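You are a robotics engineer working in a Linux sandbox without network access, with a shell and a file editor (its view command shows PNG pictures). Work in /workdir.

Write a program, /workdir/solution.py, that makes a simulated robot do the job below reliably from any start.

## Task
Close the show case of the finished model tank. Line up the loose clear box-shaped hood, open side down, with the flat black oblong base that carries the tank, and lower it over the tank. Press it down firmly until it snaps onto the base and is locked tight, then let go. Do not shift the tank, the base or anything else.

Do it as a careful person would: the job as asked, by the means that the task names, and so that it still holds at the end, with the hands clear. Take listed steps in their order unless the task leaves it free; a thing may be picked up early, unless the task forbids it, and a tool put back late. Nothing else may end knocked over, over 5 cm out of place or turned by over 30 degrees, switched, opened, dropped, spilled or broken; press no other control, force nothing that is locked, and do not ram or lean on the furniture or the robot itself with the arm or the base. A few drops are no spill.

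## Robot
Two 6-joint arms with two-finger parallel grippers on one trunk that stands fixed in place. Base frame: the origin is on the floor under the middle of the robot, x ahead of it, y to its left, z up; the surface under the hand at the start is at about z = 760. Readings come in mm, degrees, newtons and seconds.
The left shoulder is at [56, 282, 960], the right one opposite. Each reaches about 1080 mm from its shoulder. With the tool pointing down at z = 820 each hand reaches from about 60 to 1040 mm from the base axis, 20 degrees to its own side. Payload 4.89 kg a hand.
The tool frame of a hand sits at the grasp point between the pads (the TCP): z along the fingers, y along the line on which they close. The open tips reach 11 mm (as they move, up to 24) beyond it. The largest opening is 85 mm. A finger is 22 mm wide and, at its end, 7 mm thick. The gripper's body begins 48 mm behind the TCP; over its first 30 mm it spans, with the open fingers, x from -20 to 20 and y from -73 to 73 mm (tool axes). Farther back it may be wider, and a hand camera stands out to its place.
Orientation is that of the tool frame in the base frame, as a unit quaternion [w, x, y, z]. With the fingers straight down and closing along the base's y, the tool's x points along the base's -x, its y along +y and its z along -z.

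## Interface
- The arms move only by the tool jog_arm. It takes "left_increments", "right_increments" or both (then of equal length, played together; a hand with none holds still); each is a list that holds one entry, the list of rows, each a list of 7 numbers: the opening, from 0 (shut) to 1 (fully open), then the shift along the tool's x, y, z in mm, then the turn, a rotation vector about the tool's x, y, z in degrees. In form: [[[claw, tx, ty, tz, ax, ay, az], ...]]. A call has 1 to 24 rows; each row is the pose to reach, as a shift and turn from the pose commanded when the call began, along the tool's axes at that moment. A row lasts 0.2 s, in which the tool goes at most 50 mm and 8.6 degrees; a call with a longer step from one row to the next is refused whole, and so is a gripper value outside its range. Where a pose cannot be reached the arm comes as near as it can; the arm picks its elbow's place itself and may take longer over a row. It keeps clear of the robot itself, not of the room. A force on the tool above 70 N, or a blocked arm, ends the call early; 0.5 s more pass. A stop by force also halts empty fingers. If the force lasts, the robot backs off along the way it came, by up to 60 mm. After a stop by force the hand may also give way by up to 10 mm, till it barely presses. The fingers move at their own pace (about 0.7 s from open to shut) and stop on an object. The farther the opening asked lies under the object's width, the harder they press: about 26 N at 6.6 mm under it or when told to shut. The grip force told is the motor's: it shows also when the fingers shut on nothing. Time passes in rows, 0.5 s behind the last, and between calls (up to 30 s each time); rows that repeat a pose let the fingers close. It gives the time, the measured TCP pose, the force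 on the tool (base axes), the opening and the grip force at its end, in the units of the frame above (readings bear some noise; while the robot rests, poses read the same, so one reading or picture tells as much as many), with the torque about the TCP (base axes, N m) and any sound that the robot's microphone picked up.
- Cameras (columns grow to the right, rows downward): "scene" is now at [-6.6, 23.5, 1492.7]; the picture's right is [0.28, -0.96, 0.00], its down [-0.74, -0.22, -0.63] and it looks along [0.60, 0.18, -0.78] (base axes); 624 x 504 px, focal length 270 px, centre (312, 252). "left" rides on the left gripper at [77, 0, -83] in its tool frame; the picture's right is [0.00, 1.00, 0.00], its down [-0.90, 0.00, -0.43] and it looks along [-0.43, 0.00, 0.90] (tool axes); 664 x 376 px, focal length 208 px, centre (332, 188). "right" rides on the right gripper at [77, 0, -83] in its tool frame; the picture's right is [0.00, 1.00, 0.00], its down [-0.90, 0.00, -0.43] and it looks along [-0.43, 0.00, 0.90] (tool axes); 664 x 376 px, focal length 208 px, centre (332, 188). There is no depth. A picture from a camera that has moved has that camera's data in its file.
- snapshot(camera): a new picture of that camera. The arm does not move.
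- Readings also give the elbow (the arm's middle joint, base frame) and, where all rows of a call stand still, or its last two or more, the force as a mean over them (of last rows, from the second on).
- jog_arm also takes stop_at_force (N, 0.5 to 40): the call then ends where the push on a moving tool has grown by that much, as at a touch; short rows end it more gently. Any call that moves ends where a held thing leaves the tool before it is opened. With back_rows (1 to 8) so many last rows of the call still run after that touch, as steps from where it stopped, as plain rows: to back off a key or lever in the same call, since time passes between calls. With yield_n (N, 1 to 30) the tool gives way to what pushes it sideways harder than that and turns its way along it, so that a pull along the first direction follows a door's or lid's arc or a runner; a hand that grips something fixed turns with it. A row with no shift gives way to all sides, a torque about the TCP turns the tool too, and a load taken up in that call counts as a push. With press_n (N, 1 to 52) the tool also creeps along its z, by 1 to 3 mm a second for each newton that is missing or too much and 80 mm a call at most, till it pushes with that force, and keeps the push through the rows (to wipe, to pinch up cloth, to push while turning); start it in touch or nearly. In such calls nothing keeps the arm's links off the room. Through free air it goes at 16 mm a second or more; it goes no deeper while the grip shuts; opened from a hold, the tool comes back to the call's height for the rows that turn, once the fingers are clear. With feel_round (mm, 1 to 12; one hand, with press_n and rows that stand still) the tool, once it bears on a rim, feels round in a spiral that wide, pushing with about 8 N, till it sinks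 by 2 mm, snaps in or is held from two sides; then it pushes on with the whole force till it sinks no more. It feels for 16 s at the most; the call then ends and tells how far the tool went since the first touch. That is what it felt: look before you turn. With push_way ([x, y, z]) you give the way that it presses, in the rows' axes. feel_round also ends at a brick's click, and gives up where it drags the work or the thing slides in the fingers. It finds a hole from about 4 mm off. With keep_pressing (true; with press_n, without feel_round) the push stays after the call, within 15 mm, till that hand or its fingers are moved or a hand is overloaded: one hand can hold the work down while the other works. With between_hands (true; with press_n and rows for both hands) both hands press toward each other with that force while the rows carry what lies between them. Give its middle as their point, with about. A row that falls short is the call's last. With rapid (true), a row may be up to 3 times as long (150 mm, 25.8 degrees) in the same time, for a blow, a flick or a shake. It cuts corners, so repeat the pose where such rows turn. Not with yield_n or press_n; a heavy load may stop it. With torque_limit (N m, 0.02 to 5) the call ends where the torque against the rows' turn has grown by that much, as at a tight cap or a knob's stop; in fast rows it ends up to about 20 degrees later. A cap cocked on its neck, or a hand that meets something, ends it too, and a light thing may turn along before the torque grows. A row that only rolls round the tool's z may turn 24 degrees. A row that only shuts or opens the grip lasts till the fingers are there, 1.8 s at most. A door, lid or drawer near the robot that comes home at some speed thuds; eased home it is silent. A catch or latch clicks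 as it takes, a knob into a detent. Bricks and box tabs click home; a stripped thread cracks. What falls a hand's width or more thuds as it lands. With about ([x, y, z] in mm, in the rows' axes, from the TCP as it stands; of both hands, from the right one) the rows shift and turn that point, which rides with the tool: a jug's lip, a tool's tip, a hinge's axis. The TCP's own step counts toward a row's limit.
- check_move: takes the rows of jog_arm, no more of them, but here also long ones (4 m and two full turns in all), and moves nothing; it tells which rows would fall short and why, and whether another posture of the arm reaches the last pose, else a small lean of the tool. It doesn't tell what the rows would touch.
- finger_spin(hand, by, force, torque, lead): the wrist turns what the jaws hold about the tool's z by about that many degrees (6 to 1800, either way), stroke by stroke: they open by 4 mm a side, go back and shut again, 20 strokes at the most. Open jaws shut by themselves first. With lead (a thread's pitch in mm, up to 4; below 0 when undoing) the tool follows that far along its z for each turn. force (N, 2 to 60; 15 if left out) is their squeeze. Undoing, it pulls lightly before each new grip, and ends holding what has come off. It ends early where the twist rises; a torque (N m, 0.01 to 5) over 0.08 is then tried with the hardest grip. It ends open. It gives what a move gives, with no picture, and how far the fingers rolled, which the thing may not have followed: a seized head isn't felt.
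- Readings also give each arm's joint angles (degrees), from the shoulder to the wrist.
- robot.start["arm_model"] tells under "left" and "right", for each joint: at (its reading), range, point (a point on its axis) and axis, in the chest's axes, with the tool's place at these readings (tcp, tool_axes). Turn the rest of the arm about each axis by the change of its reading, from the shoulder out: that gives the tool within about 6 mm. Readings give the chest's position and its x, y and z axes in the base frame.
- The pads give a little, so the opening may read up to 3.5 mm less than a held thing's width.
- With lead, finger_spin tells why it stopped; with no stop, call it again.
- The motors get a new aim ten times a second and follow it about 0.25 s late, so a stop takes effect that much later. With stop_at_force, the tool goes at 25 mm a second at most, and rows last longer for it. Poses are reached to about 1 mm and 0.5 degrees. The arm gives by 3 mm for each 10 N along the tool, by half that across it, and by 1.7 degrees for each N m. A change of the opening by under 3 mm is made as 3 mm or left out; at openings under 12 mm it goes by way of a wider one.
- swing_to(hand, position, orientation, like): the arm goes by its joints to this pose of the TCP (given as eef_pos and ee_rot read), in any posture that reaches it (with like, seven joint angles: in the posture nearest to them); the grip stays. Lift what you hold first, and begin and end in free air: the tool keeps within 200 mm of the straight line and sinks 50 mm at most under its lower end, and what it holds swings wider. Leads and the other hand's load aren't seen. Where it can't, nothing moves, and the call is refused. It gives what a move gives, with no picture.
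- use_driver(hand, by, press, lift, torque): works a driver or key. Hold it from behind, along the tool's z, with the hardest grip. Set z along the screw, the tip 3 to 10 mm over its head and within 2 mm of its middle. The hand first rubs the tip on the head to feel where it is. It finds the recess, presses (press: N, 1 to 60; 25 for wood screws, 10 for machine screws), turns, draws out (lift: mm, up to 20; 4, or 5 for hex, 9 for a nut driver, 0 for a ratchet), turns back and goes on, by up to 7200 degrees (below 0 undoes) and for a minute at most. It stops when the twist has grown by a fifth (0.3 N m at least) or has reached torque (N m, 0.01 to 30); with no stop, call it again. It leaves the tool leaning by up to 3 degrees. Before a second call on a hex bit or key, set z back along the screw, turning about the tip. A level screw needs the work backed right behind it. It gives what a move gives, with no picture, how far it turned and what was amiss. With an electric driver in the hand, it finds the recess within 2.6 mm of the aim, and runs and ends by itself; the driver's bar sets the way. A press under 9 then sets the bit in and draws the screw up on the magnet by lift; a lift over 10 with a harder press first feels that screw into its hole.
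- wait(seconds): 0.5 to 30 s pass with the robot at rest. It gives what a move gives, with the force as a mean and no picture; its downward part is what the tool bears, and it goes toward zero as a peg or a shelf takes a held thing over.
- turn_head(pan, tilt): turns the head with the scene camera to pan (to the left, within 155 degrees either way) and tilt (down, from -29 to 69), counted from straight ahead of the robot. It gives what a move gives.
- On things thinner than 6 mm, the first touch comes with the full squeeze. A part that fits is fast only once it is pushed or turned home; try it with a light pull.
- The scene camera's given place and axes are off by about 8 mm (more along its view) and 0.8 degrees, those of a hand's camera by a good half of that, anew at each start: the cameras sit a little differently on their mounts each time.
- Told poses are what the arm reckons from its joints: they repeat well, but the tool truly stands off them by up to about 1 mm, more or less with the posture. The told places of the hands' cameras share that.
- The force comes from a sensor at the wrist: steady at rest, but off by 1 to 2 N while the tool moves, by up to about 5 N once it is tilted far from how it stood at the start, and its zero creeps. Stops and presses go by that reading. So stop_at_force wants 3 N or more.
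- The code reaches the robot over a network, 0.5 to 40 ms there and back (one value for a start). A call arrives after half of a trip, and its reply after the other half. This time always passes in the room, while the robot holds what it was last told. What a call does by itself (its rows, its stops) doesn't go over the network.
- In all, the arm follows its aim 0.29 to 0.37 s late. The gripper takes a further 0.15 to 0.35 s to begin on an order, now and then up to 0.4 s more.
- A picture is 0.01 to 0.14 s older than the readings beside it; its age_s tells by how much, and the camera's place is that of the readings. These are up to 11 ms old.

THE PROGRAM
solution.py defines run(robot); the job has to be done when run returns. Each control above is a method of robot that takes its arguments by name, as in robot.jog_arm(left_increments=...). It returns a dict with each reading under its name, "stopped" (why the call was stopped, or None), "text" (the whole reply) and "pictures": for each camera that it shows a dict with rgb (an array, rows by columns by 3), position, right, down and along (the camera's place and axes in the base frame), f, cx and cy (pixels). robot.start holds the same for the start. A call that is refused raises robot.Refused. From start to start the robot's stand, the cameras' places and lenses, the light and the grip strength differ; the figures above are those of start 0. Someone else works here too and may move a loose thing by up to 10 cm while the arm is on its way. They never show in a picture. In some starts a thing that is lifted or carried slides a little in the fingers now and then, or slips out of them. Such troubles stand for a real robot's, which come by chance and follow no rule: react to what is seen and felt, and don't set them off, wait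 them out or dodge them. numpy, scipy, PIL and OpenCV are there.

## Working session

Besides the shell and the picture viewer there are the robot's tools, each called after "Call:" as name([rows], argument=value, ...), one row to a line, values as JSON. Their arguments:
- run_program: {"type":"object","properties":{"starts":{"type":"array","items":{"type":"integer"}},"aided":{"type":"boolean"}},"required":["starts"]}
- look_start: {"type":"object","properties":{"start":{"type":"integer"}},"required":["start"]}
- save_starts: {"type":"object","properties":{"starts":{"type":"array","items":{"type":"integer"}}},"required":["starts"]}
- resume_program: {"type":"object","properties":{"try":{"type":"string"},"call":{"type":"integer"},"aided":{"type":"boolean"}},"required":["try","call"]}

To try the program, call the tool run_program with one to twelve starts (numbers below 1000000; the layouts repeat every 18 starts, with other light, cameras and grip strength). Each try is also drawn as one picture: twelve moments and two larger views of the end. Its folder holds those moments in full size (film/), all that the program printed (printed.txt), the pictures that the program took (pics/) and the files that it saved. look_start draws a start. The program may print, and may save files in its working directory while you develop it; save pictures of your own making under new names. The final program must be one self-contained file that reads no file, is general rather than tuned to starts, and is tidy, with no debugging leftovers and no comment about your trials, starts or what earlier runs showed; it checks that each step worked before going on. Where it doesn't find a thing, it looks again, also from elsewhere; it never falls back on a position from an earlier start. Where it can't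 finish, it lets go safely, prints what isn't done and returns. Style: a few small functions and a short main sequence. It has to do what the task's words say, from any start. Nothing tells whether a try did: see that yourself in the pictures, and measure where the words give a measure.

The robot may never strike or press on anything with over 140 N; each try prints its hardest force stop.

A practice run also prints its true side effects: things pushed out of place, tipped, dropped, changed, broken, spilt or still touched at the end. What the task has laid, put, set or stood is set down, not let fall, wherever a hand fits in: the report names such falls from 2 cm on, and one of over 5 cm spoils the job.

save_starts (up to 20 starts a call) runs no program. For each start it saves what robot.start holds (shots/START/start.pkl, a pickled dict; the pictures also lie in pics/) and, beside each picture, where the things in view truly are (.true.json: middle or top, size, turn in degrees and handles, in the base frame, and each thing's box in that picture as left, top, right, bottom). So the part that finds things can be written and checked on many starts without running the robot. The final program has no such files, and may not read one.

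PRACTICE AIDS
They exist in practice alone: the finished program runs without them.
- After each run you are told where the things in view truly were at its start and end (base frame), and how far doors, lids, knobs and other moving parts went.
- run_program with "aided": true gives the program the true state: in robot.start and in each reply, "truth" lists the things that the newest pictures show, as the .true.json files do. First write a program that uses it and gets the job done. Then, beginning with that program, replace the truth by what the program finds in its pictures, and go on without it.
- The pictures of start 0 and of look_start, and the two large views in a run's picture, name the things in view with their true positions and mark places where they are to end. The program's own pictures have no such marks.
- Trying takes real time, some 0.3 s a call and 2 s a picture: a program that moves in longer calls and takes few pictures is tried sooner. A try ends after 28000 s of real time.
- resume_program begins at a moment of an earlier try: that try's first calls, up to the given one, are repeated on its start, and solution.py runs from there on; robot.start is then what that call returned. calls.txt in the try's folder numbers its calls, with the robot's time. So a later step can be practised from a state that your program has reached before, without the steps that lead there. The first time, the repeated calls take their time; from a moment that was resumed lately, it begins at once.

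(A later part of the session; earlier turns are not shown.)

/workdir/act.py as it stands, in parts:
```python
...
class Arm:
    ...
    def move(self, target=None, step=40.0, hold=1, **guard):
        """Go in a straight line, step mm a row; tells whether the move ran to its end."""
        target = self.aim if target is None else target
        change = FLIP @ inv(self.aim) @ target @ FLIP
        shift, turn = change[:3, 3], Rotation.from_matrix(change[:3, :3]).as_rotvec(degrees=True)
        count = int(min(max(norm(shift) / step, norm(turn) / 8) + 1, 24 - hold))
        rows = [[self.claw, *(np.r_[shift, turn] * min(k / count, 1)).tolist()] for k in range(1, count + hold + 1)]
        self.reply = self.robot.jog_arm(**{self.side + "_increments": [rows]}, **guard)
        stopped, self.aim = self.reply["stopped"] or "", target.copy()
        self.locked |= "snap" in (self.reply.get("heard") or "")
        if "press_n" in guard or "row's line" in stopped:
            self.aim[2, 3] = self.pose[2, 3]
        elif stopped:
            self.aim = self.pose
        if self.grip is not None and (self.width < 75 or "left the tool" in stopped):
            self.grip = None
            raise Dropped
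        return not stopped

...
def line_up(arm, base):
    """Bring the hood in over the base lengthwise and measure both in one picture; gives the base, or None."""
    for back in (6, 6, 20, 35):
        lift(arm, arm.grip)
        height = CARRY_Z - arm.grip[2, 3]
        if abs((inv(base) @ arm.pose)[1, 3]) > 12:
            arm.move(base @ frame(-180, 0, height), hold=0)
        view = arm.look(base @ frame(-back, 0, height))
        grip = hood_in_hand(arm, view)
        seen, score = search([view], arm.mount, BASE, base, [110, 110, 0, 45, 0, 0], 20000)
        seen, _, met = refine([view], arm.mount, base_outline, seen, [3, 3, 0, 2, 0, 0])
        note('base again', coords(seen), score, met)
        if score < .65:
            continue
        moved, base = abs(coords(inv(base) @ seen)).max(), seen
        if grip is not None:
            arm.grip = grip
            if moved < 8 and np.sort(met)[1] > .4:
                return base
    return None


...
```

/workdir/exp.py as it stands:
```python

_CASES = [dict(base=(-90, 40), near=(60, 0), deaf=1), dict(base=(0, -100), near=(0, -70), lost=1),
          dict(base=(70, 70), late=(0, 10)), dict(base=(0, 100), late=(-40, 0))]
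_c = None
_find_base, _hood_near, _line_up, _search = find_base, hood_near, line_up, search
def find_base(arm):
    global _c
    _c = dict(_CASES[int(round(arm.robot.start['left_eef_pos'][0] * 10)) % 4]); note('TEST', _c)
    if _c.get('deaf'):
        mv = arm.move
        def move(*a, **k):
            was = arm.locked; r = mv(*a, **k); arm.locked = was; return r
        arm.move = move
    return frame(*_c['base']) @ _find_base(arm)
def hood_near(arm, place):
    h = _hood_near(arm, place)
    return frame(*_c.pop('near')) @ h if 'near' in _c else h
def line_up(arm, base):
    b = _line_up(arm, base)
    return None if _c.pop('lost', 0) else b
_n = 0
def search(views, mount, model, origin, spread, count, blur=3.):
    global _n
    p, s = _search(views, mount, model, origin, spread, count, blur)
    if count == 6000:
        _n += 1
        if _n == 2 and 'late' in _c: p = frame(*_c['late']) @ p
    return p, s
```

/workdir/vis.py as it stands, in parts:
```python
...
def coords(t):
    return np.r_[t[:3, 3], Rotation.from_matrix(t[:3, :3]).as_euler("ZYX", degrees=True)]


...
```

```bash
cd /workdir && for s in 4 1 12; do echo == $s; grep -E "TEST|# (near|leaning|close|survey|setback|base again|touch|final|dropped|in hand)|stopped|snap" runs/016_start$s/out.txt | sed -E 's/ +/ /g;s/ world.*//' | cut -c1-100 | head -26; done
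```

```text
== 4
 # TEST {'base': (0, -100), 'near': (0, -70), 'lost': 1}
 # survey [880.11 77.76 754. 0.23 0. 0. ] 0.81
 # survey [716.83 -49.47 764.41 -0.24 0. 0. ] 0.68
 # near [719.01 -51.11 761.11 0. 0. 0. ] 0.76
 # close [ 716.48 -129.11 761.54 -1.2 0. 0. ] 0.17
 # near [719.02 -50.91 760.94 0.01 0. 0. ] 0.75
 # close [718.38 -50.99 761.68 -0.01 0. 0. ] 0.79
 # close [718.62 -51.15 760.77 0.13 0. 0. ] 0.75
 # in hand [ 0.07 -1.43 -32.85 0.02 -0.14 0.1 ] 0.6 [0.21 0.41 0.99 0.88 0.44 0.35]
 # in hand [ 0.18 -1.57 -32.67 0.01 0.08 -0.5 ] 0.72 [0.71 0.81 0.68 0.81 0.53 0.97]
 # base again [879.35 79.17 760.53 0.02 0. 0. ] 0.49 [0.04 0.39 0.34 0.97]
 # in hand [ 0.21 -1.47 -32.57 0.02 0.09 -0.5 ] 0.73 [0.71 0.81 0.68 0.81 0.44 0.97]
 # base again [879.3 79.17 760.53 0.02 0. 0. ] 0.5 [0.04 0.39 0.34 0.99]
 # in hand [ 0.21 -1.68 -32.91 0.02 0.06 -0.53] 0.72 [0.73 0.82 0.66 0.86 0.57 0.97]
 # base again [879.53 79.13 760.53 0.04 0. 0. ] 0.45 [0. 0.34 0.32 0.99]
 # in hand [ 0.05 -1.47 -32.9 -0.11 0.13 -0.58] 0.72 [0.71 0.75 0.69 0.92 0.57 0.97]
 # base again [879.4 79.08 760.53 0.07 0. 0. ] 0.44 [0. 0.39 0.23 0.99]
 # setback
51 70.4 [706.1, -48.7, 793.7] F [0.3, 0.1, 0.3] 78.8 39.9 stop_at_force=4 stopped in row 23 (left ha
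 # survey [881.15 79.11 757.31 0.17 0. 0. ] 0.8
 # near [705.93 -49.81 760.72 0.2 0. 0. ] 0.75
 # close [705.83 -49.95 761.17 0.22 0. 0. ] 0.74
 # close [706.22 -49.68 760.61 0.09 0. 0. ] 0.74
 # in hand [ 10.77 -1.31 -32.51 0.02 -0.35 0.2 ] 0.63 [0.26 0.34 0.92 0.77 0.84 0.35]
 # near [706.26 -50.03 760. 0.06 0. 0. ] 0.76
 # close [705.36 -49.93 760.59 0.2 0. 0. ] 0.76
== 1
 # TEST {'base': (-90, 40), 'near': (60, 0), 'deaf': 1}
 # survey [778.71 82.89 754. 0.32 0. 0. ] 0.94
 # survey [619.51 -48.89 760.76 0.1 0. 0. ] 0.71
 # near [619.4 -49.37 759.57 0.03 0. 0. ] 0.74
 # close [678.68 -48.69 758.58 0.6 0. 0. ] 0.21
 # near [619.33 -49.26 759.37 0.56 0. 0. ] 0.73
 # close [618.78 -49.56 760.34 0.21 0. 0. ] 0.77
 # close [618.92 -49.1 759.35 0.29 0. 0. ] 0.75
 # in hand [ 0.58 1.01 -32.7 0.08 -0.13 -0.4 ] 0.6 [0.21 0.41 0.92 0.94 0.44 0.79]
 # in hand [ 0.75 0.87 -35.57 0.16 0.14 -0.12] 0.64 [0.38 0.41 0.96 0.45 0.49 0.49]
 # base again [779.74 80.81 759.47 0.03 0. 0. ] 0.57 [0.69 0.69 0.97 0. ]
 # in hand [ 0.32 1.26 -35.85 0.18 0.18 -0.09] 0.63 [0.38 0.39 0.96 0.43 0.49 0.49]
 # base again [779.43 81.17 759.47 0.06 0. 0. ] 0.58 [0.64 0.73 0.36 0. ]
 # in hand [ 0.42 0.96 -35.53 0.16 0.13 -0.14] 0.62 [0.36 0.36 0.96 0.56 0.44 0.53]
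 # base again [779.42 80.76 759.47 0.03 0. 0. ] 0.64 [0.73 0.81 0.96 0. ]
 # in hand [ 0.22 0.82 -35.84 0.12 0.06 -0.2 ] 0.59 [0.36 0.38 0.96 0.54 0.53 0.66]
 # base again [779.63 80.51 759.47 0.07 0. 0. ] 0.57 [0.77 0.73 0.94 0. ]
 # setback
51 69.0 [618.6, -51.3, 795.5] F [-1.4, 0.4, 1.1] 78.7 39.6 stop_at_force=4 stopped in row 22 (left h
 # survey [779.92 80.68 755.33 0.32 0. 0. ] 0.95
 # near [618.94 -50.75 759.49 0.54 0. 0. ] 0.73
 # close [618.55 -50.61 759.46 0.13 0. 0. ] 0.78
 # close [619.01 -50.51 758.77 0.41 0. 0. ] 0.76
 # in hand [ 0.5 0.83 -32.31 -0.17 -0.24 -0.49] 0.59 [0.21 0.45 0.9 0.96 0.44 0.66]
 # in hand [ 0.77 0.85 -32.22 -0.19 -0.05 -0.34] 0.69 [0.49 0.51 0.77 0.69 0.44 0.97]
 # base again [779.41 80.75 759.47 0.23 0. 0. ] 0.93 [0.99 0.99 0.99 0.99]
== 12
 # TEST {'base': (0, 100), 'late': (-40, 0)}
 # survey [781.48 72.9 754. -0.13 0. 0. ] 0.95
 # survey [618.86 -50.62 757.68 0.15 0. 0. ] 0.72
 # near [618.89 -50.78 757.11 0.25 0. 0. ] 0.73
 # close [618.77 -50.67 756.93 0.08 0. 0. ] 0.78
 # close [578.57 -50.79 756.3 0.02 0. 0. ] 0.71
 # in hand [ 28.49 -0.31 -31.6 0.2 -0.34 -0.36] 0.25 [0.19 0.24 0.71 0.79 0.26 0. ]
 # near [618.98 -51.2 756.84 0.37 0. 0. ] 0.73
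 # close [618.87 -51.25 757.4 0.43 0. 0. ] 0.76
 # close [617.88 -51.36 756.71 0.12 0. 0. ] 0.72
 # in hand [ 0.82 -0.38 -31.97 0.18 -0.17 -0.2 ] 0.63 [0.19 0.45 0.9 0.92 0.71 0.18]
 # in hand [ 0.87 0.31 -56.23 -0.02 -0.32 0.36] 0.82 [0.66 0.99 0.92 0.77 0.57 0.97]
 # base again [779.28 78.99 756.5 -0.03 0. 0. ] 0.46 [0.13 0.6 0. 0.41]
 # in hand [ 0.94 -0. -56.77 -0.02 -0.31 0.34] 0.82 [0.64 0.99 0.94 0.79 0.57 0.97]
 # base again [779.36 79.02 756.5 -0.02 0. 0. ] 0.46 [0.13 0.6 0. 0.43]
 # in hand [ 1.05 0. -56.95 -0. -0.35 0.39] 0.82 [0.58 0.94 0.99 0.84 0.35 0.97]
 # base again [779.62 79.15 756.5 -0. 0. 0. ] 0.44 [0. 0.6 0. 0.41]
 # in hand [ 0.99 -0.06 -56.37 0.03 -0.42 0.42] 0.8 [0.58 0.88 0.99 0.88 0.4 0.22]
 # base again [779.88 79. 756.5 -0.04 0. 0. ] 0.38 [0.04 0.6 0. 0.32]
 # setback
59 82.7 [617.8, -51.0, 813.5] F [-0.4, -0.2, 0.5] 78.9 23.0 stop_at_force=4 stopped in row 16 (left 
 # survey [779.68 78.5 752.67 -0.07 0. 0. ] 0.95
 # near [618.62 -51.71 756.26 0.29 0. 0. ] 0.73
 # close [617.82 -51.8 756.51 0.23 0. 0. ] 0.77
 # close [617.53 -51.53 756.52 0.12 0. 0. ] 0.73
 # in hand [ 0.44 -0.28 -32.8 -0.08 0.12 -0.19] 0.6 [0.19 0.45 0.9 0.94 0.62 0.04]
```

```bash
cd /workdir && sed -n '/^3[0-9] /p;/^4[0-9] /p' runs/016_start4/out.txt | grep -v pic | cut -c1-120; python - <<'E'
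import pickle
L=pickle.load(open('/workdir/runs/016_start4/log.pkl','rb'))
for e in L:
    if 36<=e['n']<=44: print(e['n'],[l for l in e['last']['text'].split('\n') if not any(k in l for k in('left_','right_','chest','head pan','truth'))][:4], list(e['last'].keys())[:0])
print([k for k in L[15]['last']])
E
```

```text
30 37.9 [718.2, -50.9, 842.0] F [0.6, -0.2, 0.1] 85.1 0.1  
32 39.2 [718.5, -50.8, 830.9] F [-0.1, 0.0, 0.4] 85.1 0.2  
33 42.8 [719.1, -50.9, 793.7] F [0.2, 0.0, 0.5] 85.1 0.1 stop_at_force=5  
34 44.9 [719.0, -50.9, 794.0] F [-0.6, -0.3, 0.7] 78.8 39.3  
36 47.4 [718.4, -50.8, 873.2] F [-0.1, 0.3, 0.1] 78.8 40.5  
37 48.3 [698.9, -20.8, 873.3] F [0.0, 0.3, -1.1] 78.8 39.7  
38 50.1 [860.4, -20.0, 872.3] F [-0.2, 0.2, -0.5] 78.8 39.4  
40 52.3 [860.2, -20.0, 873.8] F [0.1, -0.8, -0.8] 78.8 39.7  
41 53.5 [860.3, -20.2, 872.6] F [0.2, -0.2, -0.6] 78.8 39.5  
43 55.7 [860.3, -20.1, 873.5] F [0.2, 0.0, -0.6] 78.8 39.3  
44 56.8 [846.2, -20.1, 873.2] F [0.6, 0.5, -0.3] 78.8 39.8  
46 59.3 [846.1, -20.2, 873.0] F [0.3, 0.5, -0.3] 78.8 40.0  
47 60.4 [831.3, -20.2, 872.9] F [0.5, -0.7, -0.2] 78.8 39.7  
49 63.1 [831.4, -20.2, 873.0] F [0.9, -0.4, -0.2] 78.8 39.2  
39 ['time: 50.1', 'left hand out of reach, approached as far as the arm can: row 5 (row 5: joint 3 at its end (1 is at the shoulder); short by 13.0 mm and 0.0 degrees)', "left joints allow a turn about the tool's z of: [190.0, -150.0]"] []
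42 ['time: 53.5', "left joints allow a turn about the tool's z of: [190.0, -150.0]"] []
['stopped', 'text', 'time', 'left_eef_pos', 'left_ee_rot', 'left_ft_force', 'left_mean force', 'left_ft_torque', 'left_gripper_width', 'left_finger_force', 'left_joint angles', 'left_elbow', 'right_eef_pos', 'right_ee_rot', 'right_ft_force', 'right_mean force', 'right_ft_torque', 'right_gripper_width', 'right_finger_force', 'right_joint angles', 'right_elbow', "left joints allow a turn about the tool's z of", 'chest position', 'chest axes', 'head pan, tilt', 'truth', 'pictures']
```

```bash
cd /workdir && python - <<'E'
s=open('act.py').read()
def sub(a,b):
    global s
    assert s.count(a)==1,(a,s.count(a)); s=s.replace(a,b)
sub('''        elif stopped:
            self.aim = self.pose''','''        elif stopped or "short by" in self.reply["text"] or norm((self.pose - target)[:3, 3]) > 5:
            self.aim = self.pose''')
sub('''        if score < .65:
            continue
        moved, base = abs(coords(inv(base) @ seen)).max(), seen
        if grip is not None:
            arm.grip = grip
            if moved < 8 and np.sort(met)[1] > .4:
                return base
''','''        if score < .35:
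            break
        moved, base = abs(coords(inv(base) @ seen)).max(), seen
        if grip is not None:
            arm.grip = grip
            if score > .65 and moved < 8 and np.sort(met)[1] > .4:
                return base
''')
open('act.py','w').write(s)
E
cat vis.py act.py exp.py harness.py > solution.py && python -c "import ast;ast.parse(open('/workdir/solution.py').read())"
```

```text
(no output)
```

Call:
run_program(starts=[4,16,13], aided=true)

```text
start 4: the program ran to its end; ended at 113 s after 81 calls; force stops 0; side effects: none; picture: runs/017_start4/film.png
truly, at the start (base frame, mm): show case middle [880.0, 80.0, 766.0], turned 90.0 degrees; ink pad middle [625.0, -250.0, 768.0], turned 90.0 degrees; inspection stamp middle [590.0, -150.0, 794.0], turned 98.0 degrees; show case hood middle [720.0, -50.0, 786.0], turned 90.0 degrees; model turret middle [615.0, 336.0, 773.0], turned 92.0 degrees; model turret middle [615.0, 388.0, 773.0], turned 92.0 degrees; model turret middle [615.0, 283.0, 773.0], turned 91.0 degrees; bench scale middle [865.0, -225.0, 769.0], turned 93.0 degrees; grey turret tray middle [615.0, 335.0, 768.0], turned 90.0 degrees; count button middle [568.0, 25.0, 807.0], slid to -0.0 (shut 0.0, open 5.0); masking tape middle [605.0, 165.0, 772.0], turned 110.0 degrees; dusting brush middle [738.0, 205.0, 765.0], turned 94.0 degrees; tally counter middle [573.0, 40.0, 782.0], turned 90.0 degrees; zero button middle [568.0, 60.0, 807.0], slid to -0.0 (shut 0.0, open 4.0); bench scale tare button middle [948.0, -166.0, 779.0], slid to -0.0 (shut 0.0, open 2.0); model tank hull middle [859.0, 310.0, 771.0], turned 88.0 degrees
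truly, at the end (base frame, mm): show case middle [882.0, 78.0, 766.0], turned 90.0 degrees; show case hood middle [882.0, 78.0, 794.0], turned 90.0 degrees; model turret middle [897.0, 78.0, 796.0], turned 90.0 degrees; finished model tank middle [867.0, 79.0, 783.0], turned 90.0 degrees; nearly empty bag of model parts middle [875.0, 196.0, 765.0]; dusting brush middle [738.0, 205.0, 765.0], turned 94.0 degrees; model tank hull middle [859.0, 310.0, 771.0], turned 88.0 degrees; bench scale tare button middle [948.0, -166.0, 779.0], slid to -0.0 (shut 0.0, open 2.0); model tank hull middle [864.0, 364.0, 771.0], turned 87.0 degrees; masking tape middle [605.0, 165.0, 772.0], turned 110.0 degrees; zero button middle [568.0, 60.0, 807.0], slid to -0.0 (shut 0.0, open 4.0); bench scale middle [865.0, -225.0, 769.0], turned 93.0 degrees; tally counter middle [573.0, 40.0, 782.0], turned 90.0 degrees; count button middle [568.0, 25.0, 807.0], slid to -0.0 (shut 0.0, open 5.0); model turret middle [615.0, 283.0, 773.0], turned 91.0 degrees; inspection stamp middle [590.0, -150.0, 794.0], turned 98.0 degrees
truly, parts that move: count button slides from 0 (shut) to 5 (open) mm: -0 at the start, -0 to -0 on the way, -0 at the end; zero button slides from 0 (shut) to 4 (open) mm: -0 at the start, -0 to -0 on the way, -0 at the end; bench scale tare button slides from 0 (shut) to 2 (open) mm: -0 at the start, -0 to -0 on the way, -0 at the end

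start 16: the program ran to its end; ended at 74 s after 58 calls; force stops 0; side effects: none; picture: runs/017_start16/film.png
truly, at the start (base frame, mm): show case middle [830.0, 80.0, 766.0], turned 90.0 degrees; model turret middle [565.0, 283.0, 773.0], turned 91.0 degrees; masking tape middle [555.0, 165.0, 772.0], turned 110.0 degrees; model turret middle [565.0, 336.0, 773.0], turned 92.0 degrees; dusting brush middle [688.0, 205.0, 765.0], turned 94.0 degrees; grey turret tray middle [565.0, 335.0, 768.0], turned 90.0 degrees; inspection stamp middle [540.0, -150.0, 794.0], turned 98.0 degrees; ink pad middle [575.0, -250.0, 768.0], turned 90.0 degrees; zero button middle [518.0, 60.0, 807.0], slid to -0.0 (shut 0.0, open 4.0); model turret middle [565.0, 388.0, 773.0], turned 92.0 degrees; count button middle [518.0, 25.0, 807.0], slid to -0.0 (shut 0.0, open 5.0); tally counter middle [523.0, 40.0, 782.0], turned 90.0 degrees; model tank hull middle [809.0, 310.0, 771.0], turned 88.0 degrees; show case hood middle [670.0, -50.0, 786.0], turned 90.0 degrees; model turret middle [845.0, 80.0, 796.0], turned 90.0 degrees; nearly empty bag of model parts middle [825.0, 196.0, 765.0]
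truly, at the end (base frame, mm): show case middle [831.0, 79.0, 766.0], turned 90.0 degrees; show case hood middle [831.0, 79.0, 794.0], turned 90.0 degrees; model turret middle [846.0, 79.0, 796.0], turned 90.0 degrees; finished model tank middle [816.0, 79.0, 783.0], turned 90.0 degrees; nearly empty bag of model parts middle [825.0, 196.0, 765.0]; dusting brush middle [688.0, 205.0, 765.0], turned 94.0 degrees; model tank hull middle [809.0, 310.0, 771.0], turned 88.0 degrees; bench scale tare button middle [898.0, -166.0, 779.0], slid to -0.0 (shut 0.0, open 2.0); model tank hull middle [814.0, 364.0, 771.0], turned 87.0 degrees; masking tape middle [555.0, 165.0, 772.0], turned 110.0 degrees; zero button middle [518.0, 60.0, 807.0], slid to -0.0 (shut 0.0, open 4.0); bench scale middle [815.0, -225.0, 769.0], turned 93.0 degrees; tally counter middle [523.0, 40.0, 782.0], turned 90.0 degrees; count button middle [518.0, 25.0, 807.0], slid to -0.0 (shut 0.0, open 5.0); model turret middle [565.0, 283.0, 773.0], turned 91.0 degrees; inspection stamp middle [540.0, -150.0, 794.0], turned 98.0 degrees
truly, parts that move: zero button slides from 0 (shut) to 4 (open) mm: -0 at the start, -0 to -0 on the way, -0 at the end; count button slides from 0 (shut) to 5 (open) mm: -0 at the start, -0 to -0 on the way, -0 at the end; bench scale tare button slides from 0 (shut) to 2 (open) mm: -0 at the start, -0 to -0 on the way, -0 at the end

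start 13: the program ran to its end; ended at 84 s after 64 calls; force stops 0; side effects: none; picture: runs/017_start13/film.png
truly, at the start (base frame, mm): show case middle [780.0, 130.0, 766.0], turned 90.0 degrees; model tank hull middle [764.0, 414.0, 771.0], turned 87.0 degrees; model tank hull middle [759.0, 360.0, 771.0], turned 88.0 degrees; ink pad middle [525.0, -200.0, 768.0], turned 90.0 degrees; model tank hull middle [754.0, 549.0, 771.0], turned 85.0 degrees; dusting brush middle [638.0, 255.0, 765.0], turned 94.0 degrees; inspection stamp middle [490.0, -100.0, 794.0], turned 98.0 degrees; nearly empty bag of model parts middle [775.0, 246.0, 765.0]; grey turret tray middle [515.0, 385.0, 768.0], turned 90.0 degrees; bench scale middle [765.0, -175.0, 769.0], turned 93.0 degrees; foil snippet middle [684.0, 592.0, 760.0], its own corners [[692.0, 583.0, 760.0], [694.0, 599.0, 760.0], [676.0, 601.0, 760.0], [674.0, 585.0, 760.0]], 100% lying open; model turret middle [515.0, 386.0, 773.0], turned 92.0 degrees; model turret middle [515.0, 438.0, 773.0], turned 92.0 degrees; foil offcut middle [642.0, 598.0, 760.0], its own corners [[670.0, 559.0, 760.0], [661.0, 643.0, 760.0], [617.0, 639.0, 760.0], [615.0, 553.0, 760.0]], 100% lying open; model turret middle [515.0, 333.0, 773.0], turned 91.0 degrees; show case hood middle [620.0, 0.0, 786.0], turned 90.0 degrees
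truly, at the end (base frame, mm): show case middle [781.0, 129.0, 766.0], turned 90.0 degrees; show case hood middle [781.0, 129.0, 794.0], turned 90.0 degrees; model turret middle [796.0, 129.0, 796.0], turned 90.0 degrees; finished model tank middle [766.0, 129.0, 783.0], turned 90.0 degrees; nearly empty bag of model parts middle [775.0, 246.0, 765.0]; dusting brush middle [638.0, 255.0, 765.0], turned 94.0 degrees; model tank hull middle [759.0, 360.0, 771.0], turned 88.0 degrees; bench scale tare button middle [848.0, -116.0, 779.0], slid to -0.0 (shut 0.0, open 2.0); model tank hull middle [764.0, 414.0, 771.0], turned 87.0 degrees; masking tape middle [505.0, 215.0, 772.0], turned 110.0 degrees; bench scale middle [765.0, -175.0, 769.0], turned 93.0 degrees; tally counter middle [473.0, 90.0, 782.0], turned 90.0 degrees; count button middle [468.0, 75.0, 807.0], slid to -0.0 (shut 0.0, open 5.0); model turret middle [515.0, 333.0, 773.0], turned 91.0 degrees; inspection stamp middle [490.0, -100.0, 794.0], turned 98.0 degrees; grey turret tray middle [515.0, 385.0, 768.0], turned 90.0 degrees
truly, parts that move: count button slides from 0 (shut) to 5 (open) mm: -0 at the start, -0 to -0 on the way, -0 at the end; zero button slides from 0 (shut) to 4 (open) mm: -0 at the start, -0 to -0 on the way, -0 at the end; bench scale tare button slides from 0 (shut) to 2 (open) mm: -0 at the start, -0 to -0 on the way, -0 at the end
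```

```bash
cd /workdir && cp exp.py exp_moved.py && cat vis.py act.py harness.py > solution.py && python -c "import ast;ast.parse(open('/workdir/solution.py').read())" && wc -l vis.py act.py
```

```text
  159 vis.py
  263 act.py
  422 total
```

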